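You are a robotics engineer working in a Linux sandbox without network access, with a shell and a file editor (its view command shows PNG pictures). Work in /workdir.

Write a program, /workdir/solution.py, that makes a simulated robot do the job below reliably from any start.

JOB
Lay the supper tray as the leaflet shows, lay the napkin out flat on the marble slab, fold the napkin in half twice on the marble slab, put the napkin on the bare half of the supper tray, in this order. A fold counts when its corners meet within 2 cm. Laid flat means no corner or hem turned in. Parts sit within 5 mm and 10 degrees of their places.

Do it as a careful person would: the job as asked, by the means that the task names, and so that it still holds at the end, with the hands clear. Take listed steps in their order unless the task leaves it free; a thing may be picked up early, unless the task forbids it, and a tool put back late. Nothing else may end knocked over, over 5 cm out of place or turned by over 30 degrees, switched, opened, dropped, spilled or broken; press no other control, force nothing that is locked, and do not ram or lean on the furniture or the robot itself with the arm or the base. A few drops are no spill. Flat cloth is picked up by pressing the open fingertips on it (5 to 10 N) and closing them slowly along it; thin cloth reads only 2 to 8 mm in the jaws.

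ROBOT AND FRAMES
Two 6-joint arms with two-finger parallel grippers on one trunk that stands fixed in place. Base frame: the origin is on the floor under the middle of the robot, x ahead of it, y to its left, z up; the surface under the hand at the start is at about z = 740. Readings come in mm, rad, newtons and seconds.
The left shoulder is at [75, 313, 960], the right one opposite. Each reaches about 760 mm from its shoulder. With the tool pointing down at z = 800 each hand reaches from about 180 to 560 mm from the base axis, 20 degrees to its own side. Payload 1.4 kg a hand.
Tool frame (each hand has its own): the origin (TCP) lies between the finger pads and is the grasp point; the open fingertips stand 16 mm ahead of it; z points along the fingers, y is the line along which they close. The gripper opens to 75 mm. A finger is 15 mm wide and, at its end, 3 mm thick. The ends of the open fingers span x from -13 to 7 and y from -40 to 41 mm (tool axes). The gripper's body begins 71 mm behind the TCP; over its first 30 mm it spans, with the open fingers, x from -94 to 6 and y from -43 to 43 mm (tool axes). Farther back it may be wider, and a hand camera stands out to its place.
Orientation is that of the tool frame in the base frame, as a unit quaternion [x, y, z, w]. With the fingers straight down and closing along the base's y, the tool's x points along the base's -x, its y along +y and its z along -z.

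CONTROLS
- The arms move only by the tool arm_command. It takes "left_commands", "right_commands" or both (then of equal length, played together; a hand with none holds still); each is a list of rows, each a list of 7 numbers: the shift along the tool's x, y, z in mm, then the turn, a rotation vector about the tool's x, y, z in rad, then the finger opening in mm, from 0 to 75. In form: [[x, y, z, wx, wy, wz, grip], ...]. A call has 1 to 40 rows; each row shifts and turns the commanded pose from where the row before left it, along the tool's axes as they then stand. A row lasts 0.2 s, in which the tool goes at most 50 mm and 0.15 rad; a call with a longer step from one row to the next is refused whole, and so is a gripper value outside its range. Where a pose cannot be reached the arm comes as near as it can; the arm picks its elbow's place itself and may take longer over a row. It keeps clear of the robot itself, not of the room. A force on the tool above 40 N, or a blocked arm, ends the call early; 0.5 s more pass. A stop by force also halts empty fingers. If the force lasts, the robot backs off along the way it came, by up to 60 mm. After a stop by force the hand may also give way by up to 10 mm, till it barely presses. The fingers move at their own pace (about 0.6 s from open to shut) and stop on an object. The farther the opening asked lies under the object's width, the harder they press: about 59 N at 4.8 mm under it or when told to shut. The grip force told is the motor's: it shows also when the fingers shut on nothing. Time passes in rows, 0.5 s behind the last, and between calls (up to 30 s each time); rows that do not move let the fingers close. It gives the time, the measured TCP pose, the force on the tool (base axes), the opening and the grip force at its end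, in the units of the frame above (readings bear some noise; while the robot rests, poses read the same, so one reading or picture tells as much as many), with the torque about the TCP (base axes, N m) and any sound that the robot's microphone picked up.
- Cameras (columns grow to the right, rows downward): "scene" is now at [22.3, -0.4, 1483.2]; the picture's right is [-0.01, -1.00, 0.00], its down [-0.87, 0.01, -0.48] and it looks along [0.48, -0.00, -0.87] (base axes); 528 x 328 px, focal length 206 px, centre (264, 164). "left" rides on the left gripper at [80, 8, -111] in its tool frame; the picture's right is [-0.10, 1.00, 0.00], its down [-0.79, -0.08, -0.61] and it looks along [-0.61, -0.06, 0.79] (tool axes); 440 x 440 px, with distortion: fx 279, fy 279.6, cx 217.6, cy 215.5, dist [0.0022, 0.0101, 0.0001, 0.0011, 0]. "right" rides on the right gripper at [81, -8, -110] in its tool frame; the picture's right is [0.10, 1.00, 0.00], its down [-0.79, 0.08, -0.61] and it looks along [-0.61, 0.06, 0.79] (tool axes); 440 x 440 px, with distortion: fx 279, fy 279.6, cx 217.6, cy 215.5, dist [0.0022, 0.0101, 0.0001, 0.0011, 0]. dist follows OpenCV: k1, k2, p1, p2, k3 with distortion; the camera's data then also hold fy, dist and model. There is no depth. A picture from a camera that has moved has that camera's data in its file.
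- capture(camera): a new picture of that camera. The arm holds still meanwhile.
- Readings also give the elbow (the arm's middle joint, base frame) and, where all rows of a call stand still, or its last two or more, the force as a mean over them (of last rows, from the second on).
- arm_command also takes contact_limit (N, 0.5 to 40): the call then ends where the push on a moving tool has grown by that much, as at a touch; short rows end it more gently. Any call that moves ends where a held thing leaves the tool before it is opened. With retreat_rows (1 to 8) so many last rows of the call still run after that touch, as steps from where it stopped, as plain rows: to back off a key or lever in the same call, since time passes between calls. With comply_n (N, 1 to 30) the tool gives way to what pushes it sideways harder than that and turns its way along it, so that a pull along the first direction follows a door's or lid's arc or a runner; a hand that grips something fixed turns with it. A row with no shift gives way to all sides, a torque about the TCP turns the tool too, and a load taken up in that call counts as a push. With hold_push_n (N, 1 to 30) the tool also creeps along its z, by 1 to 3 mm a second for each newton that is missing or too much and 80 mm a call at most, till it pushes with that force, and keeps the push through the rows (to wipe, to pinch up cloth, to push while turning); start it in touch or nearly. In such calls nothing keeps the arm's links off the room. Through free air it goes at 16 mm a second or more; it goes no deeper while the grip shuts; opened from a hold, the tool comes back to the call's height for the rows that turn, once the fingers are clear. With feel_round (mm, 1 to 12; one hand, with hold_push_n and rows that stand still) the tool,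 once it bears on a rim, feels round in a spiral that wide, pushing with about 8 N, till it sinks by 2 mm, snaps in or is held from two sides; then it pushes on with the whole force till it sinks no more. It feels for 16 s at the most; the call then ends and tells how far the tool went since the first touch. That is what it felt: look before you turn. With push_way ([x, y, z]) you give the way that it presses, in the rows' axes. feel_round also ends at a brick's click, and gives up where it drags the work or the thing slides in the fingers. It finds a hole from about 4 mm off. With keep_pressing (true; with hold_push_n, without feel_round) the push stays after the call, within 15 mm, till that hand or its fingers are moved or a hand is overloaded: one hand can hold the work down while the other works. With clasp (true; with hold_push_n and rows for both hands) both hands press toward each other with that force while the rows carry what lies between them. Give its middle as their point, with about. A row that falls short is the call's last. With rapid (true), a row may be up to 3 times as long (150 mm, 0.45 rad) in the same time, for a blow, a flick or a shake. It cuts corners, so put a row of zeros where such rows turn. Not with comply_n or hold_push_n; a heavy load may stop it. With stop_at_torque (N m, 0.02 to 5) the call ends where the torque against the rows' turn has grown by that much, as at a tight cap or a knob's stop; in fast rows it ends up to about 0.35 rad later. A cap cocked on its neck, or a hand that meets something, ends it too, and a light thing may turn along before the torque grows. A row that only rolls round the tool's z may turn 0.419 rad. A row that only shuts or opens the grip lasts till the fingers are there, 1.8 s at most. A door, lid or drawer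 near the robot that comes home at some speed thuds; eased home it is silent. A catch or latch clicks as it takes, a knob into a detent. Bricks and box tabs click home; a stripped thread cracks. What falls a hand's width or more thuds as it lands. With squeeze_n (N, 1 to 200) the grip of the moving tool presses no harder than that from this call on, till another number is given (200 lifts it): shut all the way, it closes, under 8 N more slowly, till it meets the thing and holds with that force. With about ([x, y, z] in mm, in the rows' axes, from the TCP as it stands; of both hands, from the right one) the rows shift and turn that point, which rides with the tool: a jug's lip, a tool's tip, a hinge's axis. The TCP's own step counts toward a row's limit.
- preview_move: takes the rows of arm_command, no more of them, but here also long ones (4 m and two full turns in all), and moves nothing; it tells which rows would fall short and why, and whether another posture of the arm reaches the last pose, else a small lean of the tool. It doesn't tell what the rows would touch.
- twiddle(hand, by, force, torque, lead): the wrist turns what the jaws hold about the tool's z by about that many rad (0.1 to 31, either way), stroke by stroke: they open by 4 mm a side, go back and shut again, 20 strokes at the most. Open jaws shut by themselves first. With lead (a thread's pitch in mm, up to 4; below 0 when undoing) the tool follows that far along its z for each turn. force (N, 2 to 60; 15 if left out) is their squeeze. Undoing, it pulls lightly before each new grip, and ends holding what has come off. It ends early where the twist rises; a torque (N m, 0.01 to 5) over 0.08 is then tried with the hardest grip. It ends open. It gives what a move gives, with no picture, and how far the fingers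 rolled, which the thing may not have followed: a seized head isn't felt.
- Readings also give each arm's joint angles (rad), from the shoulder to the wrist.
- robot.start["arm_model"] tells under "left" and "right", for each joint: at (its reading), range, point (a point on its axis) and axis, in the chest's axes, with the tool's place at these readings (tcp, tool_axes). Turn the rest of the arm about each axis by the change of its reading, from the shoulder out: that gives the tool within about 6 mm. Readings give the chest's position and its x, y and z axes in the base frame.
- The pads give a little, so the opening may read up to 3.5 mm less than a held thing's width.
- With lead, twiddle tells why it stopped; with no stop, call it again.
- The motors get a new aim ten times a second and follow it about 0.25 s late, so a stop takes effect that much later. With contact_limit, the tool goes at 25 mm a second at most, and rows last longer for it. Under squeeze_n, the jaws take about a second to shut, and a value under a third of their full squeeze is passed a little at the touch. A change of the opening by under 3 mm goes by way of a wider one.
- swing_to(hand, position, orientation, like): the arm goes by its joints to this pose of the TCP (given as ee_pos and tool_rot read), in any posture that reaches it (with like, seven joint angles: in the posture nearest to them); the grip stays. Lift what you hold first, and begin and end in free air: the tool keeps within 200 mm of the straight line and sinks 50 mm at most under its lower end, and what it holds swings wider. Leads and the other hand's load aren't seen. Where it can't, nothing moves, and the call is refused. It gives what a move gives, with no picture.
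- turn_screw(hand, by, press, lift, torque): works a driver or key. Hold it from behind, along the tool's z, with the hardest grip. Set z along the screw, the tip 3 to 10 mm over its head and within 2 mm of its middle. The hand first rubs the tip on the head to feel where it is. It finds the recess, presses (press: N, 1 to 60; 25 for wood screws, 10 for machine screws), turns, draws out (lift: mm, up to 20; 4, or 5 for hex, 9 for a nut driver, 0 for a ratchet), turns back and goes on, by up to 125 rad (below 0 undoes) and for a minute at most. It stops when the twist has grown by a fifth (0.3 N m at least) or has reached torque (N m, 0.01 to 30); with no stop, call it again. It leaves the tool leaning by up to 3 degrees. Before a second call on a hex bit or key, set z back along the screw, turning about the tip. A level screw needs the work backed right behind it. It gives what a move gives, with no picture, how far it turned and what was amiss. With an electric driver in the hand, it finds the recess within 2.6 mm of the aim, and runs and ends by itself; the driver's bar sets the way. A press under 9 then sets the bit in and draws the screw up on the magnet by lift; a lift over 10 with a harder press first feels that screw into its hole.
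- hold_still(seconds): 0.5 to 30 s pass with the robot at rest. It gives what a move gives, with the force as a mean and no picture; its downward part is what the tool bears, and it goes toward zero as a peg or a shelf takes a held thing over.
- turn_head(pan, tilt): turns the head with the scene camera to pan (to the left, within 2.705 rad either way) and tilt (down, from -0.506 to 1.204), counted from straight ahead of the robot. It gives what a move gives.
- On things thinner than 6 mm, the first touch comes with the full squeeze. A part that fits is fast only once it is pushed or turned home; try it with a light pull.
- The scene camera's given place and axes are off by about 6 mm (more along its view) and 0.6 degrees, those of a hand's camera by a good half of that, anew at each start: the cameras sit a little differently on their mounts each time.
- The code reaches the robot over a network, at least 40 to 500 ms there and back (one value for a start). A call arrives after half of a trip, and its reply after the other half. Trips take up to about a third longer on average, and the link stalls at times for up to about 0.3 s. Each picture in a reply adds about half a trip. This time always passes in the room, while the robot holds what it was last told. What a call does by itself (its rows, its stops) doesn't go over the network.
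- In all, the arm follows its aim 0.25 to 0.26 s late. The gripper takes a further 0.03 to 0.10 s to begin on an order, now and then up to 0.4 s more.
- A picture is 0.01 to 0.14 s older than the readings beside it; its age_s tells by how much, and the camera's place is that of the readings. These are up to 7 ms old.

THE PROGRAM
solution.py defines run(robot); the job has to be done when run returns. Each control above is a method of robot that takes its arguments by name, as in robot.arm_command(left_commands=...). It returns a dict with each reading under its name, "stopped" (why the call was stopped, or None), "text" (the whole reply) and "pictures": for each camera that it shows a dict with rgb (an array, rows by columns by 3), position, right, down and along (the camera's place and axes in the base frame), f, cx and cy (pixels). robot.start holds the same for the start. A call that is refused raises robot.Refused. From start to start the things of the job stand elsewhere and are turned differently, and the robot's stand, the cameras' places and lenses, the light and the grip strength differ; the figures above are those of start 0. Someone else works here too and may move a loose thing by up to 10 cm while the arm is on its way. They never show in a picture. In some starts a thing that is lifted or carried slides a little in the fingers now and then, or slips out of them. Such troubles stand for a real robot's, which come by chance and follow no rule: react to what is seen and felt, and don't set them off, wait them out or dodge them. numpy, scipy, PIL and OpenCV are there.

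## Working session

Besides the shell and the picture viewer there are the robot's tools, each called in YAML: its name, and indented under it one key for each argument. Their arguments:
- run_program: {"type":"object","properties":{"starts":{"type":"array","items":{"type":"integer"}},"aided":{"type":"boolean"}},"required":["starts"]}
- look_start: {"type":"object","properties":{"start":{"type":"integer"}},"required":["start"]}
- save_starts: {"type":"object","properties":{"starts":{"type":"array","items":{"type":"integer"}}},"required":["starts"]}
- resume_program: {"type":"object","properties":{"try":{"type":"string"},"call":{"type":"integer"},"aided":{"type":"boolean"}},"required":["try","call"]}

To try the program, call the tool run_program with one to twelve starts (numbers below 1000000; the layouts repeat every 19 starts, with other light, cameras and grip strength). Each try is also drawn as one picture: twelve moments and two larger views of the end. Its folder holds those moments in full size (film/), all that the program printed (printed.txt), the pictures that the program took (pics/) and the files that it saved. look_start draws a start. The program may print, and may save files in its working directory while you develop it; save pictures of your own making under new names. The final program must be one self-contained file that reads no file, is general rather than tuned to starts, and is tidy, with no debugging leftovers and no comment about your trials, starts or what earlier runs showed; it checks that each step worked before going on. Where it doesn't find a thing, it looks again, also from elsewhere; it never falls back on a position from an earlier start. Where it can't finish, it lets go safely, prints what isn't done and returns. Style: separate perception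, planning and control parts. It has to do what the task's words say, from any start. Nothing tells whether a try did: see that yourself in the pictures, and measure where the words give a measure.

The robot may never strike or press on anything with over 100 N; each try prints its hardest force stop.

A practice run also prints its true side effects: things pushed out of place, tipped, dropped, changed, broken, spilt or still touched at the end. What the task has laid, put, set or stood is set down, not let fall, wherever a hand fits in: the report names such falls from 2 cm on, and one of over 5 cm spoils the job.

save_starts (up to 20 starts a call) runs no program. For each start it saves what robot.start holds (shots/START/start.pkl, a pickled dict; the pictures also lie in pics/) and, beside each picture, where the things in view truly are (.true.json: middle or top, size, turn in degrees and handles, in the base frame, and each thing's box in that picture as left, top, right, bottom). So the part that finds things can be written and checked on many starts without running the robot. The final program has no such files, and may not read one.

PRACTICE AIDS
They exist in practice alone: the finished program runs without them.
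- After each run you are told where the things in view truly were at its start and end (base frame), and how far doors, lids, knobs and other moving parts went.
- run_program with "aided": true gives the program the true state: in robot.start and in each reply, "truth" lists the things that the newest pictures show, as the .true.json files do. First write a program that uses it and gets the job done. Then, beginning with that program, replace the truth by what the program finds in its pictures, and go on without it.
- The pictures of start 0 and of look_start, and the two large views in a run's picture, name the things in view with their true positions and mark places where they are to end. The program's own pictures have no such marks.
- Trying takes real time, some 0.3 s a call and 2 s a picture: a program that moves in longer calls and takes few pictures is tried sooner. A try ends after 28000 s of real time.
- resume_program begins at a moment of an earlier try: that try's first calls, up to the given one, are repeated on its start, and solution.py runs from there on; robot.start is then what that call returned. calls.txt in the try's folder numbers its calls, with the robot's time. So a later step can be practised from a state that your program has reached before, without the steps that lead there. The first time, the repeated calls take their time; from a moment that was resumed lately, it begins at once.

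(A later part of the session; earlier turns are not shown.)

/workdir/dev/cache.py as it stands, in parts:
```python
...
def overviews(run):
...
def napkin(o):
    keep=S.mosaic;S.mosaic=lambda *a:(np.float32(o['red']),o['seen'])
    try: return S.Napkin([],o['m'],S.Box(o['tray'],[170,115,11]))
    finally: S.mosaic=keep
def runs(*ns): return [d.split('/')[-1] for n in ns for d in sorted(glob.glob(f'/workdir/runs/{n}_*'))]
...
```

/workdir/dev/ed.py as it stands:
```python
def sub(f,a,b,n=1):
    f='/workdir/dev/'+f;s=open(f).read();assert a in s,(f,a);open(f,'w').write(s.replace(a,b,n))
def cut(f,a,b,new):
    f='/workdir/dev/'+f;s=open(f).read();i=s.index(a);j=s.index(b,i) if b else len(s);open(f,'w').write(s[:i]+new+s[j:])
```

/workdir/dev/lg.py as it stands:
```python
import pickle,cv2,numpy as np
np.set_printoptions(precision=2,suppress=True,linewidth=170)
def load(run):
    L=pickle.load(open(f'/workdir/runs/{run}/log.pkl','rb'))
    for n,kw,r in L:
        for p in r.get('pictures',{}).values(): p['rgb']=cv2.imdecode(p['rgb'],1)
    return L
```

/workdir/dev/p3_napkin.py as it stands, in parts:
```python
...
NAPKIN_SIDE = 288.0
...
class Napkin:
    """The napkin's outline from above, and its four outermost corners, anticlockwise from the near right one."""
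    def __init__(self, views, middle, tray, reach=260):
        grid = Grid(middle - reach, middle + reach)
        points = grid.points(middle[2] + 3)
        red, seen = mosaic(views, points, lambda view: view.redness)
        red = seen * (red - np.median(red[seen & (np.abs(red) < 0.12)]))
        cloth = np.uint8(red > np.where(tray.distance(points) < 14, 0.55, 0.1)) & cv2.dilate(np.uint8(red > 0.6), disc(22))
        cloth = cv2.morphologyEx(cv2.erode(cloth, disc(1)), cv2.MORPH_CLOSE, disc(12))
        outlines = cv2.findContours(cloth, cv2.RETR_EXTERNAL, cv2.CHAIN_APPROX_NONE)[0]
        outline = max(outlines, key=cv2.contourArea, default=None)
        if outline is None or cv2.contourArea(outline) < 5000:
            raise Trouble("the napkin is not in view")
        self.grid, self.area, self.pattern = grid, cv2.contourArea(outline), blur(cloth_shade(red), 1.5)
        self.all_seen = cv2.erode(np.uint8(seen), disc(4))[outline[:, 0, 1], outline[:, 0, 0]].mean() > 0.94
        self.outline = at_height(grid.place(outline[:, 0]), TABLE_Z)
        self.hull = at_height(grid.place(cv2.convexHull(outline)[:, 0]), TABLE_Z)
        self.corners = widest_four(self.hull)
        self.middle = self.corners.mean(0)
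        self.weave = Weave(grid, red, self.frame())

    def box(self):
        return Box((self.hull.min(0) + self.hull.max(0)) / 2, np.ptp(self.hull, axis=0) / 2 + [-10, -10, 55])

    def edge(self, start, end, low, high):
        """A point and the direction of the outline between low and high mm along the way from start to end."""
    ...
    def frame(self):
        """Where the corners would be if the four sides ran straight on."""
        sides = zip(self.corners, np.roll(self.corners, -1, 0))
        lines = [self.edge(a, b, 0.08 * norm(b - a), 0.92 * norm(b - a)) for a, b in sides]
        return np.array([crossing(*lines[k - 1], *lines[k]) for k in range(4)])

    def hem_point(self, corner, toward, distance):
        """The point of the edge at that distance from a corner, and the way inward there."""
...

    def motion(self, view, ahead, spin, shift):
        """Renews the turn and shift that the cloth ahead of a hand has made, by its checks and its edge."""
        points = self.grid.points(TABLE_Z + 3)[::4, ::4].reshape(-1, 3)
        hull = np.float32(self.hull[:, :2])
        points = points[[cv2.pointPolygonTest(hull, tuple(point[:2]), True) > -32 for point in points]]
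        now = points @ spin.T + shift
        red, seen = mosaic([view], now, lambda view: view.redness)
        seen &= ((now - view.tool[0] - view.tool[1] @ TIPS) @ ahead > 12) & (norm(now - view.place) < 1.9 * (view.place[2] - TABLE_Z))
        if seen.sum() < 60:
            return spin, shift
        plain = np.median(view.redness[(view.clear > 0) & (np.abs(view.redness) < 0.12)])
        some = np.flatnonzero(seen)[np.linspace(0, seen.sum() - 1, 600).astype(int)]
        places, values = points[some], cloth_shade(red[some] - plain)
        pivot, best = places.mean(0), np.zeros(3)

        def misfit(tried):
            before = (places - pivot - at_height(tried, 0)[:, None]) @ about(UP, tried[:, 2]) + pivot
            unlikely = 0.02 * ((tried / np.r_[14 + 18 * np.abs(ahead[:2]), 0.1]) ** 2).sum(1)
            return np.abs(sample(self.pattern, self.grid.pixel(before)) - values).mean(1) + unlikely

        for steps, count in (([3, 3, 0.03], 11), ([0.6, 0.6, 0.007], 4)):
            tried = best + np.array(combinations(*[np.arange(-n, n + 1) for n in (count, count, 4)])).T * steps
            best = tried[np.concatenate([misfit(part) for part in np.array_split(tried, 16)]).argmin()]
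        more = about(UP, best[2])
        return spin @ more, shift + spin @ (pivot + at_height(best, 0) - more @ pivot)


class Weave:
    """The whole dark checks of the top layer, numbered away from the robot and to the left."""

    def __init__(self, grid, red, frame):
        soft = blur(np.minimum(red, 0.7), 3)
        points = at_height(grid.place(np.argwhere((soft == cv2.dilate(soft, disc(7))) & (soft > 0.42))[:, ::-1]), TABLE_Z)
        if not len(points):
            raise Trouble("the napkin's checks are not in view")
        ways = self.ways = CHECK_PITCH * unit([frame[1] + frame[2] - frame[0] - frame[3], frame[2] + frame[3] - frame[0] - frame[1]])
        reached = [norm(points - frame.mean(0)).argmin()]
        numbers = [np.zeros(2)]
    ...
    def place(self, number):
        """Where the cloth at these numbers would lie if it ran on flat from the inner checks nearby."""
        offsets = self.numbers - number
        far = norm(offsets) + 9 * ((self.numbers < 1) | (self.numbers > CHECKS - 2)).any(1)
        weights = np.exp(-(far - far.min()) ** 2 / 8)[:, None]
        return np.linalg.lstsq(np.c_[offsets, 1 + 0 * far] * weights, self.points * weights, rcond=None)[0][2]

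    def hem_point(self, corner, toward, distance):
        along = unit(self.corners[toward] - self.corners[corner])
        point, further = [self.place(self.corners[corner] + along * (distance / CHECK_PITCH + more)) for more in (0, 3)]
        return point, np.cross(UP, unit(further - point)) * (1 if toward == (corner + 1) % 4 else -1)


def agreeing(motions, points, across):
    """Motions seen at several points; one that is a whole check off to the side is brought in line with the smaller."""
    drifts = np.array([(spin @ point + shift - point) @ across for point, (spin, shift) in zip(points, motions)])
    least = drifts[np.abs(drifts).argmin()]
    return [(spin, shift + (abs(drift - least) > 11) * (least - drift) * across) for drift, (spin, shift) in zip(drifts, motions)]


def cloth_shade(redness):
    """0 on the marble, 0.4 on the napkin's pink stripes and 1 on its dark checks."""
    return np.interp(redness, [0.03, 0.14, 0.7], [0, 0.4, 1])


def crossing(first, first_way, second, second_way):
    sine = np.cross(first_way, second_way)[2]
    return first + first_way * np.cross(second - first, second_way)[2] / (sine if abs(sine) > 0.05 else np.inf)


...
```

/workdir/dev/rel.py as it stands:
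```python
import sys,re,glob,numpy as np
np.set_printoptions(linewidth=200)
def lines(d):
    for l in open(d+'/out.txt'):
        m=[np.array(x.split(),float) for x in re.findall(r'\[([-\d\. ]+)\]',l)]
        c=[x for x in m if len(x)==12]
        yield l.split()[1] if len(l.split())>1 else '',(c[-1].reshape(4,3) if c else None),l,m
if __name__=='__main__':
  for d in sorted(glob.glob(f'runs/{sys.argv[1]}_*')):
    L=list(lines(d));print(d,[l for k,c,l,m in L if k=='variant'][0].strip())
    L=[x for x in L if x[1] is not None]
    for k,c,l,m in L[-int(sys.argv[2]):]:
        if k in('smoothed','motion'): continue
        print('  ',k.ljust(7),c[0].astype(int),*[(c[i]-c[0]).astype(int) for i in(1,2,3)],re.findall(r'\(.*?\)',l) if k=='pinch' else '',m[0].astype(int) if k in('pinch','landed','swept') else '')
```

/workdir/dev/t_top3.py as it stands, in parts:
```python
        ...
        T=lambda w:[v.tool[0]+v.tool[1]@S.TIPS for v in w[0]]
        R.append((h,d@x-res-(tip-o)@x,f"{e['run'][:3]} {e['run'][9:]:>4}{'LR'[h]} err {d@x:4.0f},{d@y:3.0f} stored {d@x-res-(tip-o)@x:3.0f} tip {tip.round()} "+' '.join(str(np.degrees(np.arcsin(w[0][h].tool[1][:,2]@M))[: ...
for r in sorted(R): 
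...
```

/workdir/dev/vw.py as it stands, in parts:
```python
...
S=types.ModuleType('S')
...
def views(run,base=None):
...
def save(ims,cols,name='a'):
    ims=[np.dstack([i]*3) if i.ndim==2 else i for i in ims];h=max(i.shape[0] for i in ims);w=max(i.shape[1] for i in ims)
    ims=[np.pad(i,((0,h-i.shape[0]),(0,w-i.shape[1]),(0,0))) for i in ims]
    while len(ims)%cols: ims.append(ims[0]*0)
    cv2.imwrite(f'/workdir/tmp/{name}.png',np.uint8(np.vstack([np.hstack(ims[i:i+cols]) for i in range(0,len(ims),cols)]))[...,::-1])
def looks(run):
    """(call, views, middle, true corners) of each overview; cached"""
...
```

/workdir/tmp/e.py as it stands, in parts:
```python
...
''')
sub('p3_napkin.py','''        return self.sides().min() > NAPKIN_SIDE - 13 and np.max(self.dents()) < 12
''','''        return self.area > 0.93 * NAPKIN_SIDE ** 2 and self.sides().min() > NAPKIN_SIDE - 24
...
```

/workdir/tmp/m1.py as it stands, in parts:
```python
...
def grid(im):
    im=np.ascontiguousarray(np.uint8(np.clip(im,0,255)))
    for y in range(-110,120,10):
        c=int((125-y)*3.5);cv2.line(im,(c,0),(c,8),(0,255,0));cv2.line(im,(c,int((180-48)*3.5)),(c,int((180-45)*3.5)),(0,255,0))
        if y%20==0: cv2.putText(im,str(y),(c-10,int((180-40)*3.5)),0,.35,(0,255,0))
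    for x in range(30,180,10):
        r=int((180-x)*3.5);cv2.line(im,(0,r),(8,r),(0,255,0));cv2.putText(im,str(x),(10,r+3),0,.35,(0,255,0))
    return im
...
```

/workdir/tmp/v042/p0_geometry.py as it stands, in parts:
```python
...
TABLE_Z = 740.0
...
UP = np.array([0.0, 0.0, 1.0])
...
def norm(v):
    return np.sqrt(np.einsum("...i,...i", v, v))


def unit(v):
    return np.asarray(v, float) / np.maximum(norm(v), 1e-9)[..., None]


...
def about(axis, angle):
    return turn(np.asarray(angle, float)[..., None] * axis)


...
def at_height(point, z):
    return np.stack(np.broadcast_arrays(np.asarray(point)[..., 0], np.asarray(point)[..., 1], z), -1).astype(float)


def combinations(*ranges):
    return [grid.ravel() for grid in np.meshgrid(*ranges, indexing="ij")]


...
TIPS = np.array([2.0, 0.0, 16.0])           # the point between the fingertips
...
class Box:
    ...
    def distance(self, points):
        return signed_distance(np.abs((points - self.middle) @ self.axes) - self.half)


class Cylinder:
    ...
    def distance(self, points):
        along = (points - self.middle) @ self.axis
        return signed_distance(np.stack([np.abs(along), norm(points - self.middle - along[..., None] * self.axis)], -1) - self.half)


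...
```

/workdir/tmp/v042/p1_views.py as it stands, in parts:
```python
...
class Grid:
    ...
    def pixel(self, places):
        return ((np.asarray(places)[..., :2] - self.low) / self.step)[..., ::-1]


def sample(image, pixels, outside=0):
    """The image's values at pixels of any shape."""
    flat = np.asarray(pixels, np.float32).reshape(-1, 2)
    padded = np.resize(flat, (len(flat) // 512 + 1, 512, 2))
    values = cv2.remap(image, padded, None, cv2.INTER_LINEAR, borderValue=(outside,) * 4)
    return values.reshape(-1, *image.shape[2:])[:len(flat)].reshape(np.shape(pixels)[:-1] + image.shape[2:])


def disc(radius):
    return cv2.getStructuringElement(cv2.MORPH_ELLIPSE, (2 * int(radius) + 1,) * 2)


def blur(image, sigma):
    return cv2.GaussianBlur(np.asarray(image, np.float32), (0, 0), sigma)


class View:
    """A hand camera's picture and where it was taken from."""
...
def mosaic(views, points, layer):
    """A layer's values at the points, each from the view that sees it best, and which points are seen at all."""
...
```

```bash
cd /workdir/dev; cat cache.py land.py | head -90; cd ..; python3 - <<'E'
import sys,glob,numpy as np;sys.path.insert(0,'dev')
from rel import lines
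for d in sorted(glob.glob('runs/04[23]_*')):
    L=list(lines(d));I=None
    for i,(k,c,l,m) in enumerate(L):
        if c is not None: C=c
        if k=='STAGE' and 'flat' in l: I=np.argsort(np.arctan2(*(C-C.mean(0))[:,1::-1].T)%(2*np.pi))
        if k=='LOOK': C0=c
        if k=='watch' and L[i-1][0]=='pinch' and len(m[0])==4:
            p=L[i-1];print(d[5:],'pinch',(p[1]-C0)[I][[0,3],:2].ravel(),'watch',(c-C0)[I][[0,3],:2].ravel(),'tips',(m[1]-p[3][0])[[0,1,3,4]],'near',C0[I][[1,2],:2].ravel(),'err',m[0])
E
```

```text
# cached overview mosaics: (run, call, stage, Napkin-like data, true corners, open)
import sys;sys.path.insert(0,'/workdir/dev')
from vw import *
class FarTray:
    def distance(s,p): return np.full(p.shape[:-1],99.)
def overviews(run):
    f=f'/workdir/tmp/o_{run}.pkl'
    if not os.path.exists(f):
        out=[]
        for i,vs,m,C,o in looks(run):
            g=S.Grid(m-260,m+260);pts=g.points(m[2]+3);red,seen=S.mosaic(vs,pts,lambda v:v.redness);rgb=np.uint8(S.mosaic(vs,pts,lambda v:v.rgb)[0])
            out.append(dict(run=run,call=i,m=m,C=C,open=o,red=np.float16(red),seen=seen,rgb=cv2.imencode('.jpg',rgb)[1],tray=np.array(vs[-1].truth['supper tray']['centre']),eye=[v.place for v in vs]))
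        pickle.dump(out,open(f,'wb'))
    O=pickle.load(open(f,'rb'));st={int(l.split()[0]):l.split()[2] for l in open(f'/workdir/runs/{run}/out.txt') if ' STAGE ' in l}
    for o in O: o['stage']=st.get(o['call'],'')
    return O
def napkin(o):
    keep=S.mosaic;S.mosaic=lambda *a:(np.float32(o['red']),o['seen'])
    try: return S.Napkin([],o['m'],S.Box(o['tray'],[170,115,11]))
    finally: S.mosaic=keep
def runs(*ns): return [d.split('/')[-1] for n in ns for d in sorted(glob.glob(f'/workdir/runs/{n}_*'))]
if __name__=='__main__':
    for r in runs(*sys.argv[1:]): overviews(r)
# cache of in-hand views of the folds
from cache import *
from rel import lines
import copy
def folds(run):
    f=f'/workdir/tmp/l_{run}.pkl'
    if not os.path.exists(f):
        V=views(run);I=None;E=[]
        for k,c,l,m in lines('/workdir/runs/'+run):
            if c is not None: C=c
            if k=='STAGE' and 'flat' in l: I=np.argsort(np.arctan2(*(C-C.mean(0))[:,1::-1].T)%(2*np.pi))
            if I is None: continue
            if k=='pinch': E.append(dict(n=len(m[0])//3,watch=[],run=run,call=int(l.split()[0])))
            if E and k=='watch':
                i=int(l.split()[0]);E[-1]['watch'].append(([{a:b for a,b in V[j].__dict__.items() if a in('rgb','matrix','dist','opening','tool','place','axes','q')}|dict(white=V[j].model.white) for j in range(i-E[-1]['n']+1,i+1)],C[I]+[0,0,740],m[1].reshape(-1,3) if len(m)>2 else 0))
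            elif E and k in('pinch','landed','opened','risen','smoothed','LOOK'): E[-1].setdefault(k,C[I]+[0,0,740])
        pickle.dump([e for e in E if 'opened' in e],open(f,'wb'))
    E=pickle.load(open(f,'rb'))
    for e in E:
        for w in e['watch']:
            for i,d in enumerate(w[0]):
                v=w[0][i]=S.View.__new__(S.View);v.__dict__=d;lg=np.log(S.blur(v.rgb,.7)+6);v.redness=lg@np.float32([1,-2,1])
    return E
def allfolds(n,*ns):
    for r in runs(*ns):
        if os.path.exists(f'/workdir/runs/{r}/log.pkl') and 'watch' in open(f'/workdir/runs/{r}/out.txt').read():
            for e in folds(r):
                if e['n']==n: yield e
if __name__=='__main__':
    ims=[]
    for e in allfolds(2,*sys.argv[2:]):
        vs,C,t=e['watch'][-1];y=S.unit((C[0]-C[3])*[1,1,0]);x=np.cross(y,S.UP);h=int(sys.argv[1])
        a,b=np.mgrid[25:-185:-1,(35,125)[h]:(-125,-35)[h]:-1];o=S.at_height(C[(0,3)[h]],748)
        im=S.sample(vs[h].rgb,vs[h].project(o+a[...,None]*x+b[...,None]*y));im=np.uint8(np.clip(im*(200/np.percentile(im,95)),0,255))
        F=e['LOOK'];d=(F[1]-F[0],F[2]-F[3])[h];im=cv2.resize(im,None,fx=1.3,fy=1.3)
        for k in(25,25+144): cv2.line(im,(190 if h else 0,int(k*1.3)),(208 if h else 18,int(k*1.3)),(0,0,255))
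        cv2.putText(im,f"{e['run'][9:]} {d@x:.0f},{d@y:.0f} t{(t[h]-o)@x:.0f}",(2,14),0,.5,(0,0,255));ims.append((d@x,im))
    save([i for _,i in sorted(ims,key=lambda a:a[0])],8)
042_start114 pinch [-3. -2. -6. -2.] watch [-62.  -9. -73.  -7.] tips [ 0.  7.  4. -4.] near [247. 327. 267.  39.] err [-1.  7.  0. -2.]
042_start115 pinch [-3. -2. -7. -2.] watch [-71.   0. -75.   2.] tips [-2.  7.  3. -4.] near [249. 342. 244.  54.] err [-1.  0. -4. -5.]
042_start118 pinch [-17.   4. -13.  -3.] watch [-81.  -5. -81. -10.] tips [-5.  5.  5.  1.] near [249. 417. 254. 131.] err [-4.  4. -6.  1.]
042_start119 pinch [-4.  1. -7.  0.] watch [-74.  -6. -84.  -4.] tips [-1.  7. -1. -3.] near [262. 390. 246. 107.] err [ 0. -1. -5.  0.]
042_start120 pinch [ -7.  -1. -14.   0.] watch [-78. -12. -89.  -6.] tips [-1.  7.  0. -2.] near [278. 378. 253.  93.] err [ 0.  0. -3. -4.]
042_start123 pinch [-5. -2. -9. -4.] watch [-80. -10. -88.  -8.] tips [-2.  7. -1. -6.] near [275. 437. 257. 162.] err [0. 0. 2. 2.]
042_start125 pinch [ -5.  -4. -11.  -5.] watch [-47.  32. -50.  35.] tips [ 1.  9.  0. -9.] near [228. 339. 280.  64.] err [  1. -22.  -4. -26.]
042_start126 pinch [-5.  2. -6.  1.] watch [-70.  13. -65.  15.] tips [-2.  8.  2. -1.] near [268. 362. 246.  80.] err [ 1. -1. -9. -3.]
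042_start129 pinch [-9.  2. -9. -1.] watch [-71.  -3. -79.  -2.] tips [-2.  7.  2. -3.] near [259. 390. 247.  99.] err [ 0.  7. -3.  3.]
042_start130 pinch [ -5.  -3. -11.  -6.] watch [-74.  -2. -74.  -2.] tips [-4.  6.  3. -2.] near [255. 347. 249.  58.] err [ 2.  1. -5.  0.]
042_start132 pinch [ -3.  -6. -11.  -6.] watch [-74.  -3. -74.  -1.] tips [-4.  6.  1.  0.] near [253. 392. 253. 105.] err [  3.   0.  -2. -11.]
043_start154 pinch [ -6.  -5. -13.  -6.] watch [ -94.  -36. -110.  -35.] tips [ 7.  3. 15. -1.] near [260. 427. 271. 136.] err [ 1.  3. -1. 10.]
043_start155 pinch [-7.  1. -6.  0.] watch [-96.  -9. -96.  -8.] tips [10.  5. 15. -3.] near [254. 414. 255. 135.] err [ 4. 15. -1. 14.]
043_start159 pinch [-6. -1. -8. -1.] watch [-90. -19. -95. -14.] tips [ 8.  5. 17. -2.] near [247. 417. 263. 135.] err [ 2. 16. -5. 10.]
043_start160 pinch [ -6.  -6. -16.  -6.] watch [-63. -37. -83. -40.] tips [ 11.  10.  15. -11.] near [258. 288. 250.   0.] err [-16.  16.   5.  22.]
043_start160 pinch [ -9. -12. -23. -11.] watch [ -90.   -6. -101.   -3.] tips [15.  4. 15. -5.] near [276. 281. 260.   5.] err [ 1.  2. -3. -6.]
043_start173 pinch [ -4.  -7. -18.  -8.] watch [ -89.  -32. -104.  -30.] tips [13.  6. 16. -2.] near [258. 399. 281. 116.] err [-1. 22.  0. 19.]
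043_start174 pinch [ -6.  -5. -13.  -3.] watch [-102.  -26. -105.  -23.] tips [ 8.  6. 15. -3.] near [246. 422. 268. 147.] err [-2. 20. -4. 16.]
043_start178 pinch [ -8.   1. -11.   2.] watch [-87. -20. -96. -18.] tips [11.  5. 17. -4.] near [248. 421. 264. 133.] err [-1. 15. -4. 13.]
043_start179 pinch [ -4.  -7. -11.  -6.] watch [-61. -41. -92. -40.] tips [10.  8. 16. -8.] near [256. 286. 242.  -2.] err [-21.  15.   2.  21.]
043_start192 pinch [  5.  12. -12.   5.] watch [-77.  18. -99.  13.] tips [ 8.  2. 14.  0.] near [267. 417. 265. 142.] err [-25.  -5.  -3.  -8.]
043_start193 pinch [-12.  10.  -2.  11.] watch [-98.  21. -79.  24.] tips [10.  3. 16. -3.] near [257. 433. 242. 147.] err [ 0.  1. -4. -7.]
043_start197 pinch [-12.   6.  -4.   2.] watch [-92.   5. -90.   6.] tips [12.  4. 15. -7.] near [294. 430. 249. 143.] err [ 4.  0. -3. -6.]
043_start198 pinch [-5. -2. -5. -3.] watch [-78.  -1. -80.   1.] tips [15.  9. 17. -7.] near [253. 269. 250. -18.] err [-2.  4. -3. -2.]
```

```bash
cd /workdir/dev; cat vw.py; sed -n '/^class View/,/^def find_white/p' p1_views.py | head -110
```

```text
# offline: calibrated Views of a run
import sys,pickle,importlib,types;sys.path.insert(0,'/workdir/dev')
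from lg import *
import glob,os
S=types.ModuleType('S')
exec(compile(''.join(open(f).read() for f in sorted(glob.glob('/workdir/dev/p[0-9]*.py'))),'S','exec'),S.__dict__)
S.P=lambda *a:print(*a,end=' ')
def views(run,base=None):
    L=load(run);B=load(base) if base else L
    M={s:S.ArmModel(B[0][2],s) for s in('left','right')};er=[kw for n,kw,r in B if n=='note:models'][-1]
    old=len(er['left']['errors'])<22
    for s in M: M[s].errors=M[s].errors if old else er[s]['errors']
    V={};i=-1;T={}
    for n,kw,r in L:
        if n.startswith('note'): continue
        i+=1;T={**T,**{t['name']:t for t in r.get('truth') or []}}
        if n=='capture' and kw['camera']!='scene':
            s=kw['camera'];v=V[i]=S.View(r['pictures'][s],M[s],np.array(last[s+'_joint angles'])[S.JOINTS],last[s+'_opening']);v.truth=T
        elif 'left_joint angles' in r: last=r
    for s in M: M[s].white=S.find_white([V[k] for k in V if k<=37 and V[k].model.side==s])
    cf=f'/workdir/tmp/e_{run}.pkl'
    if old and os.path.exists(cf):
        for s,e in pickle.load(open(cf,'rb')).items(): M[s].errors=e
        for w in V.values(): w.locate()
    elif old:
        W=[V[k] for k in V if k<=37];cal=S.Calibration(M.values())
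        for w in W: cal.add(w)
        for m in M.values(): cal.tips[m.side]=S.find_fingertips([w for w in W if w.model is m and w.opening>70])
        cal.solve();tb=S.Table(W);cal.decks=[tb.board,S.Box(tb.tray.middle-[0,0,7],[160,105,4],tb.tray.axes)];cal.solve((2,1.2,.8,.6,.6,.6))
        for w in V.values(): w.locate()
        pickle.dump({s:M[s].errors for s in M},open(cf,'wb'))
    return V
def top(im): return np.ascontiguousarray(im[::-1,::-1])
def save(ims,cols,name='a'):
    ims=[np.dstack([i]*3) if i.ndim==2 else i for i in ims];h=max(i.shape[0] for i in ims);w=max(i.shape[1] for i in ims)
    ims=[np.pad(i,((0,h-i.shape[0]),(0,w-i.shape[1]),(0,0))) for i in ims]
    while len(ims)%cols: ims.append(ims[0]*0)
    cv2.imwrite(f'/workdir/tmp/{name}.png',np.uint8(np.vstack([np.hstack(ims[i:i+cols]) for i in range(0,len(ims),cols)]))[...,::-1])
def looks(run):
    """(call, views, middle, true corners) of each overview; cached"""
    L=load(run);V=views(run);i=-1;out=[]
    for n,kw,r in L:
        if not n.startswith('note'): i+=1
        if n=='note:napkin':
            vs=[V[k] for k in sorted(V) if k<=i][-kw['count']:];out.append((i,vs,out[-1][2] if kw['slab'] is None else kw['slab'],np.array(vs[-1].truth['napkin']['own_corners']),vs[-1].truth['napkin']['lies_open']))
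    return out
class View:
    """A hand camera's picture and where it was taken from."""

    # warmth = log(R / B) and redness = log(R B / G^2) beside those of the marble, and the spread of each
    COLOURS = {"white": (0.04, -0.02, 0.13, 0.05), "pale": (0.44, -0.11, 0.09, 0.045), "wood": (0.77, -0.16, 0.1, 0.05),
               "tray": (0.8, 0.18, 0.14, 0.055), "brown": (1.3, 0, 0.19, 0.12), "red": (1.25, 0.9, 0.3, 0.2),
               "gold": (1.55, -0.95, 0.35, 0.22), "blue": (-0.75, 0.05, 0.3, 0.15)}

    def __init__(self, picture, model, q, opening):
        self.rgb = np.ascontiguousarray(picture["rgb"])
        self.matrix = np.array([[picture["f"], 0, picture["cx"]],
                                [0, picture.get("fy", picture["f"]), picture["cy"]], [0, 0, 1]])
        self.dist = np.array(picture.get("dist", np.zeros(5)), float)
        self.model, self.q, self.opening = model, q, opening
        self.slack = np.zeros(6)
        self.locate()
        logs = np.log(blur(self.rgb, 0.7) + 6)
        self.warmth, self.redness = logs @ np.float32([1, 0, -1]), logs @ np.float32([1, -2, 1])

    def locate(self):
        self.tool = self.model.pose(self.q + self.slack)
        self.place, self.axes = self.model.camera(self.q + self.slack)

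    def shift(self, offset):
        self.place, self.tool = self.place + offset, (self.tool[0] + offset, self.tool[1])

    def project(self, points):
        return self.pixels((np.asarray(points) - self.place) @ self.axes)

    def pixels(self, local):
        depth = np.maximum(local[..., 2], 1.0)
        x, y = local[..., 0] / depth, local[..., 1] / depth
        k1, k2, p1, p2 = self.dist[:4]
        r2 = x * x + y * y
        near = r2 < 4
        radial = 1 + near * (k1 * r2 + k2 * r2 * r2)
        u = x * radial + near * (2 * p1 * x * y + p2 * (r2 + 2 * x * x))
        v = y * radial + near * (p1 * (r2 + 2 * y * y) + 2 * p2 * x * y)
        return np.stack([u, v], -1) * self.matrix.diagonal()[:2] + self.matrix[:2, 2]

    def local_rays(self, pixels):
        flat = cv2.undistortPoints(np.array(pixels, float).reshape(-1, 1, 2), self.matrix, self.dist)
        return np.c_[flat.reshape(-1, 2), np.ones(len(flat))].reshape(np.shape(pixels)[:-1] + (3,))

    def on_level(self, pixels, z=TABLE_Z):
        rays = self.local_rays(pixels) @ self.axes.T
        return self.place + rays * ((z - self.place[2]) / np.minimum(rays[..., 2:], -1e-3))

    @cached_property
    def shows(self):
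        """For each colour, how likely each pixel is of it."""
        warmth, redness = self.warmth - self.model.white[0], self.redness - self.model.white[1]
        odds = np.float32([(1 + ((warmth - w) / dw) ** 2 / 4 + ((redness - r) / dr) ** 2 / 4) ** -3
                           for w, r, dw, dr in self.COLOURS.values()])
        shares = dict(zip(self.COLOURS, odds / odds.sum(0)))
        lit = np.clip(blur(self.rgb[..., 1], 0.7) / 30 - 1, 0, 1)
        shares["blue"] += 0.5 * (1 - lit) * shares["white"]
        shares["white"] *= lit
        shares["glossy"] = shares["white"] + 0.6 * shares["pale"] + 0.3 * shares["wood"]     # it mirrors the wood
        shares["brown"] += shares["tray"] * np.clip(1 - 3 * cv2.blur(shares["tray"], (91, 91)), 0, 0.8)    # unless it is the tray
        return shares

    @cached_property
    def clear(self):
        return self.free(4)

    def free(self, margin=2):
        """1 where the picture shows something else than the own gripper."""
        mask = np.zeros(self.rgb.shape[:2], np.uint8)
        for hull in hand_hulls(self.opening):
            pixels = self.project(hull @ self.tool[1].T + self.tool[0])
            cv2.fillConvexPoly(mask, cv2.convexHull(np.int32(np.round(pixels))), 1)
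        return 1 - cv2.dilate(mask, disc(margin))


def mosaic(views, points, layer):
    """A layer's values at the points, each from the view that sees it best, and which points are seen at all."""
    values, best = 0.0, np.zeros(points.shape[:-1])
    for view in views:
        pixels, rays = view.project(points), view.place - points
        merit = (sample(np.float32(view.free(8)), pixels) > 0.99) * rays[..., 2] ** 2 / norm(rays) ** 3
        more = sample(layer(view), pixels)
        values = np.where((merit > best).reshape(best.shape + (1,) * (more.ndim - best.ndim)), more, values)
        best = np.maximum(best, merit)
    return values, best > 0


def find_white(views):
```

```bash
cd /workdir/dev; cat > t_mot.py <<'E'
# offline test of Napkin.motion
from cache import *
from rel import lines
def cases(run):
    f=f'/workdir/tmp/m_{run}.pkl'
    if not os.path.exists(f):
        V=views(run);O=overviews(run);E=[]
        for k,c,l,m in lines('/workdir/runs/'+run):
            if k=='LOOK': o=[x for x in O if x['call']==int(l.split()[0])][0]
            if k=='pinch': E.append(dict(n=len(m[0])//3,watch=[],run=run,o=o))
            if k=='watch':
                i=int(l.split()[0]);E[-1]['watch'].append(([{a:b for a,b in V[j].__dict__.items() if a in('rgb','matrix','dist','opening','tool','place','axes','q')}|dict(white=V[j].model.white) for j in range(i-E[-1]['n']+1,i+1)],c+[0,0,740]))
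        pickle.dump([e for e in E if e['watch']],open(f,'wb'))
    E=pickle.load(open(f,'rb'))
    for e in E:
        for w in e['watch']:
            for i,d in enumerate(w[0]):
                v=w[0][i]=S.View.__new__(S.View);v.__dict__=d;lg=np.log(S.blur(v.rgb,.7)+6);v.redness=lg@np.float32([1,-2,1]);v.warmth=lg@np.float32([1,0,-1]);v.model=types.SimpleNamespace(white=d['white'])
    return E
if __name__=='__main__':
  R={}
  for r in runs(*sys.argv[1:]):
    for e in cases(r):
        N=napkin(e['o']);two=e['n']==2;takes=[(3,0,16),(0,3,24)] if two else [(0,1,76)]
        goals,inw=np.swapaxes([N.hem_point((2*a-b)%4,(a+2)%4,d) for a,b,d in takes],0,1);ahead=-S.unit(inw.sum(0));across=np.cross(S.UP,ahead)
        M=[(np.eye(3),-(two*(92 if r>'043' else 75))*ahead)]*e['n'];o=r[9:]+f' F{2-two}';bad=0
        for i,(vs,C) in enumerate(e['watch'][:3]):
            M=S.agreeing([N.motion(v,ahead,*m) for v,m in zip(vs,M)],goals,across);er=[]
            for g,(Q,t) in zip(goals,M):
                k=S.norm(e['o']['C']-g).argmin();er+=list((Q@e['o']['C'][k]+t-C[k])[:2])
            o+=' '+str(np.round(er).astype(int));R.setdefault((2-two,i),[]).append(er);bad|=np.abs(er).max()>10
        if bad: print(o)
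  for k,v in R.items(): print(k,len(v),np.median(v,0).round(1),(1.48*np.median(np.abs(v-np.median(v,0)),0)).round(1),(np.abs(v)>10).sum(0))
E
time python3 t_mot.py 041 042 043
```

```text
Traceback (most recent call last):
  File "/workdir/dev/t_mot.py", line 23, in <module>
    for e in cases(r):
             ~~~~~^^^
  File "/workdir/dev/t_mot.py", line 7, in cases
    V=views(run);O=overviews(run);E=[]
  File "/workdir/dev/vw.py", line 10, in views
    M={s:S.ArmModel(B[0][2],s) for s in('left','right')};er=[kw for n,kw,r in B if n=='note:models'][-1]
         ~~~~~~~~~~^^^^^^^^^^^
  File "S", line 166, in __init__
KeyError: 'right'

real	0m0.590s
user	0m0.720s
sys	0m0.056s
```

```bash
cd /workdir/dev; time python3 t_mot.py 042 043
```

```text
120 F1 [ 2 24  3 19] [ 1 26  5 21] [ 3 23  5 19]
125 F1 [  2 -23  -1 -25] [  1 -22   0 -22] [ -1 -23  -5 -20]
126 F1 [ 1  0 -5 -3] [ 0  0  0 -1] [  2   0 -10  11]
154 F1 [ 1 11 23 11] [ 0  0  1 -5] [ 1 -1  1 -5]
155 F1 [ 3 15  0 14] [ 1  0  3 -6] [ 1  0 23 -3]
159 F1 [ 1 15 -4  9] [ 1  0  0 -8] [  1   1   1 -11]
159 F2 [-1 20] [-1 -2] [-2  2]
160 F1 [-19  15   7  21] [ 3 16  5 19] [ 1 15  7 18]
173 F1 [-1 21  1 18] [-4 22  1 17] [-5 23  3 18]
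174 F1 [-1 18 -3 14] [-4 21  0 17] [-5 21  4 15]
178 F1 [  0   0  -1 -11] [ 4  0 -2 -5] [ 3 -1 -4 -3]
178 F2 [ 1 19] [1 0] [1 3]
179 F1 [-27  35  10  43] [-1 44 14 43] [-5 43 10 42]
192 F1 [-25  -6   0  -8] [-25  -8   2  -7] [-25  -8   3  -4]
192 F2 [ 5 21] [0 1] [1 3]
197 F1 [ 4 -1 -1 -7] [ 2  0  0 -5] [  2  -2 -13  -6]
(1, 0) 24 [ 0.   2.5 -1.1 -1.6] [ 2.   5.   2.7 10.2] [3 9 2 9]
(1, 1) 24 [-0.1  0.3  0.3 -2.2] [1.8 2.1 2.  5.3] [1 6 1 6]
(1, 2) 24 [ 0.3  0.8  0.9 -2.1] [2.1 2.7 4.6 4.8] [1 6 4 8]
(2, 0) 20 [ 0.1 -1. ] [1.1 2.4] [0 3]
(2, 1) 20 [-0.1 -0.3] [1.5 2.2] [0 0]
(2, 2) 20 [-0.1  2.3] [2.  3.1] [0 0]
real	1m16.461s
user	1m16.219s
sys	0m2.400s
```

```bash
cd /workdir/dev; python3 - <<'E'
from ed import *
f='p3_napkin.py'
cut(f,"    def motion(self, view","        pivot, best =",'''    def motion(self, view, ahead, spin, shift):
        """Renews the turn and shift that the cloth ahead of a hand has made, by its checks and its edge."""
        points = self.grid.points(TABLE_Z + 3)[::2, ::2]
        now = points @ spin.T + shift
        red, seen = mosaic([view], now, lambda view: view.redness)
        red -= np.median(view.redness[(view.clear > 0) & (np.abs(view.redness) < 0.12)])
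        seen = cv2.erode(np.uint8(seen), disc(3)) & cv2.dilate(np.uint8(self.body[::2, ::2] > 0.5), disc(20)) > 0
        seen &= ((now - view.tool[0] - view.tool[1] @ TIPS) @ ahead > 12) & (norm(now - view.place) < 1.9 * (view.place[2] - TABLE_Z))
        if seen.sum() < 240:
            return spin, shift
        some = np.linspace(0, seen.sum() - 1, 700).astype(int)
        places, values, known = points[seen][some], (cloth_shade(red) + cloth_body(red, 2))[seen][some], self.pattern + self.body
''')
sub(f,"unlikely = 0.02 * ((tried / np.r_[14 + 18 * np.abs(ahead[:2]), 0.1]) ** 2).sum(1)","unlikely = 0.02 * ((tried / [30, 30, 0.1]) ** 2).sum(1)")
sub(f,"sample(self.pattern, self.grid.pixel(before))","sample(known, self.grid.pixel(before))")
sub(f,"(([3, 3, 0.03], 11), ([0.6, 0.6, 0.007], 4))","(([4, 4, 0.03], 12), ([0.7, 0.7, 0.007], 4))")
sub(f,"        self.all_seen =","        self.body = cloth_body(red, 1)\n        self.all_seen =")
sub(f,"def crossing(",'''def cloth_body(redness, step):
    """High all over the napkin, whose dark checks are widened until they join, and 0 beside it."""
    return blur(1.5 * cv2.dilate(np.float32(redness > 0.5), disc(10 // step)), 2 / step)


def crossing(''')
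E
time python3 t_mot.py 042 043
```

```text
114 F2 [ 0 -2] [1 0] [23  8]
115 F2 [ 0 -2] [-2  0] [-19   1]
118 F2 [ 1 23] [1 4] [-26   6]
119 F2 [-2  0] [-5  3] [-27   2]
123 F1 [22 -1  1  2] [19 -2  3  1] [16  8  3  2]
123 F2 [ 3 21] [3 0] [ 3 -2]
125 F1 [ 1  1 -1 -2] [2 1 2 3] [  2 -21   2 -23]
126 F1 [ 1  0 -6 -2] [ 2  0 -1  0] [  3   0 -10  14]
129 F2 [ 1 24] [2 1] [-3 -3]
130 F2 [-2 23] [-2  2] [2 2]
154 F1 [-1 35  0 33] [ 2  1  2 -6] [ 1  0  1 -6]
155 F1 [26 15  1 14] [17  1 16 -7] [ 15   1  17 -11]
159 F1 [ 2  3 -2 -3] [ 1  2  0 -8] [  4   0   0 -10]
159 F2 [-1 20] [-2 -3] [0 4]
173 F1 [ 1  3  0 -1] [ 1  0  1 -5] [-3 23  2 18]
174 F1 [ 0  3 -3 -9] [-2  3 -1 -3] [-1  4 31  0]
178 F1 [-1 14 -2 12] [ 6  1 -4 -5] [ 6 -1 -5  4]
178 F2 [ 1 19] [1 1] [3 2]
192 F1 [-2 -8 -1 -2] [-24  -9   2  -4] [-24  -8   3  -4]
193 F1 [ 1 -1 -3 -9] [ 1  0 -1 -3] [ -1  -2 -12  -3]
197 F2 [-1 -2] [-1  1] [-19   5]
198 F2 [-2  1] [2 2] [-10   7]
(1, 0) 24 [ 0.5  1.1 -1.2 -2.1] [1.5 2.5 2.  2. ] [2 3 0 3]
(1, 1) 24 [ 1.3  0.7  0.9 -3. ] [1.6 1.3 2.3 2.9] [3 0 1 0]
(1, 2) 24 [ 1.6  0.3  0.5 -1.1] [3.5 2.9 2.1 6.1] [3 2 3 5]
(2, 0) 20 [ 0.  -0.7] [1.7 2.5] [0 6]
(2, 1) 20 [-0.1  0.8] [2.2 1.4] [0 0]
(2, 2) 20 [-1.4  2.6] [5.3 5.1] [6 0]
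real	0m47.217s
user	0m46.856s
sys	0m2.451s
```

```bash
cd /workdir/dev; cat > t_mot2.py <<'E'
from t_mot import *
ims=[]
for a in sys.argv[1:]:
    r,f,w=a.split(':');e=[e for e in cases(r) if e['n']==3-int(f)][0];N=napkin(e['o']);vs,C=e['watch'][int(w)];fr=N.frame()
    k=[S.norm(e['o']['C']-fr[i]).argmin() for i in((2,1) if f=='1' else (2,))];t=(C-e['o']['C'])[k].mean(0)*[1,1,0];ahead=np.array([1,0,0] if f=='1' else [0,1,0])
    P=N.grid.points(743)[60:-60:2,60:-60:2];ims.append(top(np.uint8(100*(N.pattern+N.body))[60:-60:2,60:-60:2]))
    for v in vs:
        now=P+t;rgb,seen=S.mosaic([v],now,lambda v:v.rgb);red=S.mosaic([v],now,lambda v:v.redness)[0]-np.median(v.redness[(v.clear>0)&(np.abs(v.redness)<.12)])
        s2=seen&((now-v.tool[0]-v.tool[1]@S.TIPS)@ahead>12)&(S.norm(now-v.place)<1.9*(v.place[2]-740))
        val=np.uint8(100*(S.cloth_shade(red)+S.cloth_body(red,2)));ims+=[top(np.uint8(rgb)),top(np.dstack([val,val,np.where(s2,val,128)]))]
    if f=='2': ims+=[ims[-1]*0]*2
save([cv2.resize(np.uint8(i),None,fx=1.2,fy=1.2) for i in ims],5)
E
python3 t_mot2.py 043_start154:1:0 043_start178:1:0 042_start123:1:0 042_start118:2:0
```

```text
(no output)
```

View /workdir/tmp/a.png

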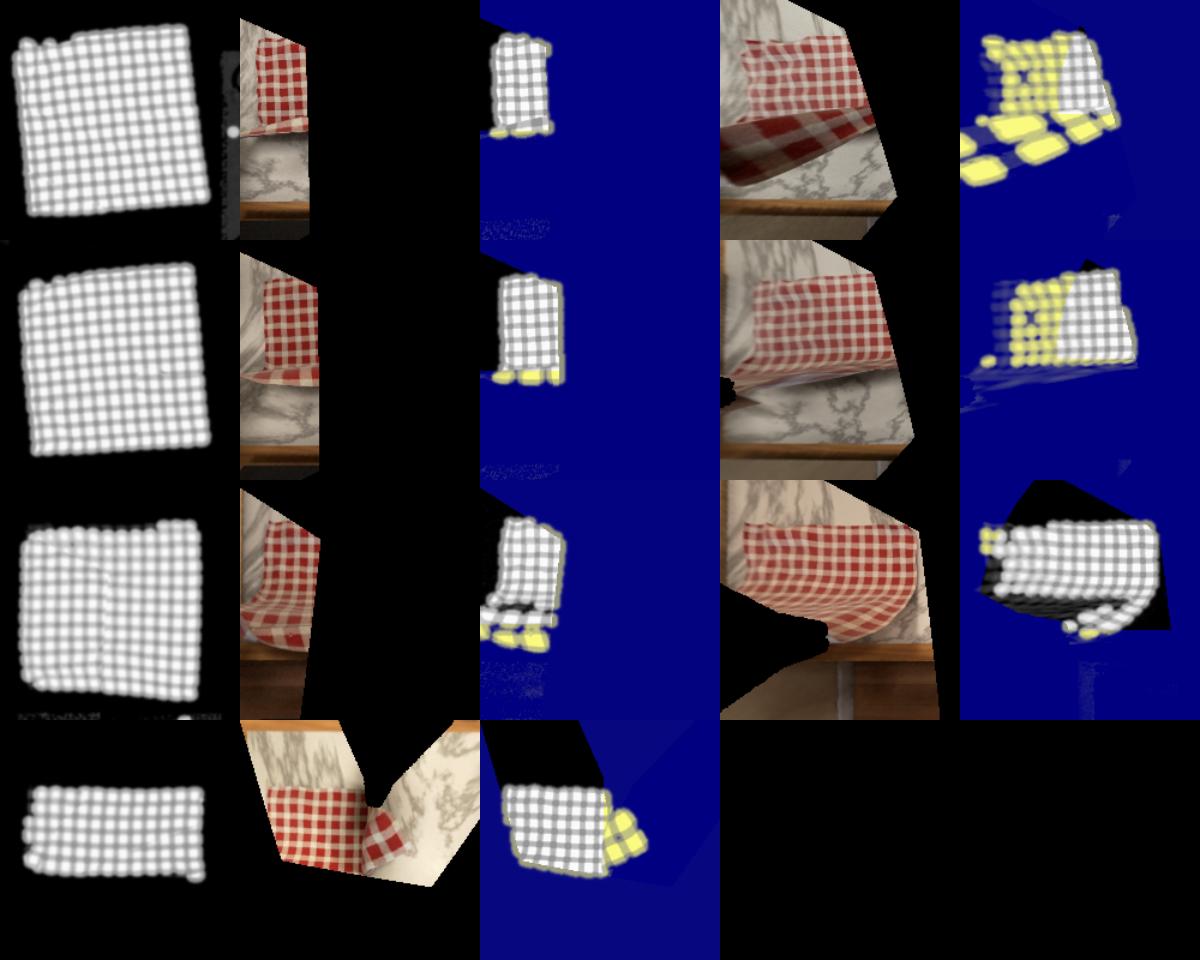

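```bash
cd /workdir/dev; python3 - <<'E'
from ed import *
f='p3_napkin.py'
cut(f,"    def motion(self, view","\n\nclass Weave",'''    def glimpse(self, view, ahead, spin, shift):
        """Points on and around the cloth that a hand sees ahead of it, moved back by a motion, and their shades."""
        points = self.grid.points(TABLE_Z + 3)[::2, ::2]
        now = points @ spin.T + shift
        red, seen = mosaic([view], now, lambda view: view.redness)
        red = seen * (red - np.median(view.redness[(view.clear > 0) & (np.abs(view.redness) < 0.12)]))
        seen = cv2.erode(np.uint8(seen), disc(3)) & cv2.dilate(np.uint8(self.looks[::2, ::2] > 1), disc(20)) > 0
        seen &= ((now - view.tool[0] - view.tool[1] @ TIPS) @ ahead > 12) & (norm(now - view.place) < 1.9 * (view.place[2] - TABLE_Z))
        some = slice(None, None, seen.sum() // 600 + 1)
        return points[seen][some], cloth_looks(red, self.cover(red, now, 2), 2)[seen][some]

    def misfit(self, places, shades, pivot, tried):
        """How ill the shades fit under each tried motion: a shift in x and y, and a turn about the pivot."""
        fits = []
        for part in np.array_split(tried, 16):
            before = (places - pivot - at_height(part, 0)[:, None]) @ about(UP, part[:, 2]) + pivot
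            fits.append(np.abs(sample(self.looks, self.grid.pixel(before)) - shades).mean(1) if len(places) > 100 else 0 * part[:, 0])
        return np.concatenate(fits) + 0.02 * ((tried / [30, 30, 0.1]) ** 2).sum(1)

    def motions(self, views, ahead, motions):
        """Renews the turn and shift that the cloth has made: roughly by all views together, then finely for each."""
        glimpses = [self.glimpse(view, ahead, *motion) for view, motion in zip(views, motions)]
        pivot, renewed = self.middle + NAPKIN_SIDE / 3 * ahead, []
        offsets = np.array(combinations(np.arange(-12, 13), np.arange(-12, 13), np.arange(-4, 5))).T
        tried = offsets * [4, 4, 0.03]
        rough = tried[sum(self.misfit(*glimpse, pivot, tried) for glimpse in glimpses).argmin()]
        for glimpse, (spin, shift) in zip(glimpses, motions):
            tried = rough + offsets * [0.8, 0.8, 0.012]
            best = tried[self.misfit(*glimpse, pivot, tried).argmin()]
            more = about(UP, best[2])
            renewed.append((spin @ more, shift + spin @ (pivot + at_height(best, 0) - more @ pivot)))
        return renewed
''')
cut(f,"def agreeing","def cloth_shade","")
cut(f,"def cloth_body","def crossing",'''def cloth_looks(redness, cover, step):
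    """The shade, raised all over the napkin so that its edge counts for more than its checks."""
    return blur(cover * (1.5 + cloth_shade(redness)), 1.5 / step)


''')
sub(f,"        self.body = cloth_body(red, 1)\n","        self.looks = cloth_looks(red, cloth, 1)\n")
cut(f,"        cloth = np.uint8(red > np.where","        outlines =","        self.tray = tray\n        cloth = self.cover(red, points, 1)\n")
sub(f,"    def box(self):",'''    def cover(self, red, points, step):
        """1 where the napkin lies, on a grid of that step; the tray is reddish too."""
        cloth = np.uint8(red > np.where(self.tray.distance(points) < 14, 0.55, 0.1)) & cv2.dilate(np.uint8(red > 0.6), disc(22 // step))
        return cv2.morphologyEx(cv2.erode(cloth, disc(1 // step)), cv2.MORPH_CLOSE, disc(12 // step))

    def box(self):''')
sub('t_mot.py',"M=S.agreeing([N.motion(v,ahead,*m) for v,m in zip(vs,M)],goals,across)","M=N.motions(vs,ahead,M)")
sub('t_mot.py',"e['watch'][:3]","e['watch'][:2]")
sub('t_mot.py',"bad|=np.abs(er).max()>10","bad|=np.abs(er).max()>7")
E
time python3 t_mot.py 042 043 040 039
```

```text
123 F2 [ 3 21] [2 1]
125 F2 [ 2 -1] [26 -5]
132 F1 [  4   0   1 -10] [ 5  0  4 -6]
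154 F1 [ 2  1  0 10] [  0  -8   3 -10]
155 F1 [  2  -2  -1 -10] [  3  -1   1 -11]
159 F1 [ 2  3 -4  9] [ -1  -5   0 -11]
160 F1 [ 4 -5  8  1] [ 4 -2  3 -3]
174 F1 [ 1  2 -2 -9] [-1  1 -1 -3]
174 F2 [ 1 19] [ 1 -3]
178 F1 [  0   0  -2 -11] [ 5  1 -3 -5]
178 F2 [ 1 19] [1 0]
179 F1 [ 1 -6 41 -3] [ 3 -7  3 -3]
192 F1 [-24  16   1  15] [-19  -6   2  -8]
193 F1 [ 1 -1 -3 -9] [ 0  0  0 -3]Traceback (most recent call last):
  File "/workdir/dev/t_mot.py", line 23, in <module>
    for e in cases(r):
             ~~~~~^^^
  File "/workdir/dev/t_mot.py", line 7, in cases
    V=views(run);O=overviews(run);E=[]
  File "/workdir/dev/vw.py", line 10, in views
    M={s:S.ArmModel(B[0][2],s) for s in('left','right')};er=[kw for n,kw,r in B if n=='note:models'][-1]
         ~~~~~~~~~~^^^^^^^^^^^
  File "S", line 166, in __init__
KeyError: 'right'

real	0m42.243s
user	0m42.113s
sys	0m1.955s
```

```bash
cd /workdir; python3 - <<'E'
import sys,glob,numpy as np;sys.path.insert(0,'dev')
from rel import lines
for d in sorted(glob.glob('runs/04[23]_*')):
    L=list(lines(d));I=None
    for i,(k,c,l,m) in enumerate(L):
        if c is not None: C=c
        if k=='STAGE' and 'flat' in l: I=np.argsort(np.arctan2(*(C-C.mean(0))[:,1::-1].T)%(2*np.pi))
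        if k=='LOOK': C0=c
        if k=='watch' and L[i-1][0]=='pinch' and len(m[0])==2:
            p=L[i-1];e=[x for x in L[i:] if x[0]=='risen'][0][1][I];print(d[14:],p[2].split('(')[1][:3],'A moved',(c-C0)[I][0,:2],'before C-D',C0[I][2]-C0[I][3],'Dz',C0[I][3,2],'w0: C',c[I][2]-m[1],'D',c[I][3]-m[1],'risen',e[2]-e[0],e[3]-e[0])
E
```

```text
114 2.3 A moved [-1. -3.] before C-D [ 4.  5. -2.] Dz 15.0 w0: C [ 51. -20.  23.] D [ 47. -19. -10.] risen [-1.  9.  2.] [-22. -70.  36.]
115 2.0 A moved [-4. -6.] before C-D [1. 0. 3.] Dz 5.0 w0: C [ 63. -13.  19.] D [ 47. -34.   2.] risen [-3.  8.  0.] [ 3. -3. -1.]
118 3.1 A moved [-1. -2.] before C-D [18. 10.  0.] Dz 8.0 w0: C [ 68. -26.  12.] D [ 43. -28.   9.] risen [0. 9. 9.] [-21.   9.  15.]
119 2.3 A moved [-2. -9.] before C-D [ 0. 10. -5.] Dz 7.0 w0: C [63. 12. 28.] D [53. 24. 20.] risen [ 2.  4. 14.] [-9.  3.  5.]
120 2.6 A moved [-1.  0.] before C-D [30. 18.  4.] Dz 8.0 w0: C [78. -9. -7.] D [ 34. -21.   4.] risen [  6. -10.   0.] [-29.  -1.  20.]
123 2.2 A moved [-2. -6.] before C-D [ 2. -6.  4.] Dz 6.0 w0: C [ 46. -36.   8.] D [ 20. -37. -18.] risen [15. -2. 10.] [-56. -77.  18.]
125 1.8 A moved [  4. -10.] before C-D [-209.  113.    9.] Dz 10.0 w0: C [-135.   -1.  -61.] D [ 41. -28.   6.] risen [-151. -127.   -2.] [ 13. -41.  24.]
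126 3.5 A moved [-3. -2.] before C-D [-1.  6.  7.] Dz 8.0 w0: C [ 70. -28.  13.] D [ 60. -40.   0.] risen [-3.  6.  0.] [-1.  2.  5.]
129 2.3 A moved [-2. -1.] before C-D [ 9.  8. 10.] Dz 6.0 w0: C [39. -4. 47.] D [46. -9. 18.] risen [-11.  12.   0.] [-16.  -7.  11.]
130 1.9 A moved [ -3. -15.] before C-D [13. 10.  7.] Dz 7.0 w0: C [62.  9.  8.] D [ 24. -21.  -2.] risen [-28.   9.   1.] [-34.  -3.  12.]
132 2.5 A moved [-1. -7.] before C-D [-5. -3. -2.] Dz 6.0 w0: C [ 60. -18.   1.] D [ 55. -30.   2.] risen [-11.  -1.  17.] [-8. -2. 15.]
155 2.5 A moved [ -4. -13.] before C-D [ 9. -2.  6.] Dz 1.0 w0: C [ 53. -23.   4.] D [ 45. -19.  -7.] risen [-16. -23.  22.] [-19. -26.  31.]
159 3.5 A moved [-1. -4.] before C-D [10.  3.  7.] Dz 1.0 w0: C [ 62. -17.  13.] D [ 54. -13.   2.] risen [ 4.  2. 17.] [ 1. -7. 18.]
160 2.5 A moved [ 1. -5.] before C-D [18. 16. -3.] Dz 4.0 w0: C [ 70. -13.  16.] D [ 50. -22.   7.] risen [  0. -11.  12.] [-20.  -9.  23.]
173 1.9 A moved [-1. -8.] before C-D [27. 18. -7.] Dz 8.0 w0: C [73. -7.  3.] D [ 30. -18.   3.] risen [ -1. -13.   9.] [-22.  -3.   7.]
174 2.2 A moved [-1. -6.] before C-D [ 41.  18. -11.] Dz 12.0 w0: C [ 71.  -8. -16.] D [41. -8.  5.] risen [ 9.  0. 11.] [-25.   4.  11.]
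178 2.2 A moved [-2. -5.] before C-D [24. 11.  0.] Dz 10.0 w0: C [75. -2.  6.] D [ 38. -10.  12.] risen [5. 7. 0.] [-17.  -1.  11.]
192 8.0 A moved [-1. -3.] before C-D [6. 3. 0.] Dz 1.0 w0: C [ 54. -35.  21.] D [  41. -126.  -81.] risen [-11.   3.  16.] [   1. -196.    0.]
197 2.7 A moved [-2. -5.] before C-D [12. -5.  7.] Dz 4.0 w0: C [ 55. -29.  12.] D [ 38. -22.   9.] risen [16.  1. 11.] [-3. -3. 16.]
198 2.2 A moved [ -2. -12.] before C-D [-2. -8.  2.] Dz 5.0 w0: C [ 55. -20.  10.] D [ 40. -27.  -7.] risen [-24. -34.  34.] [-19. -29.  40.]
```

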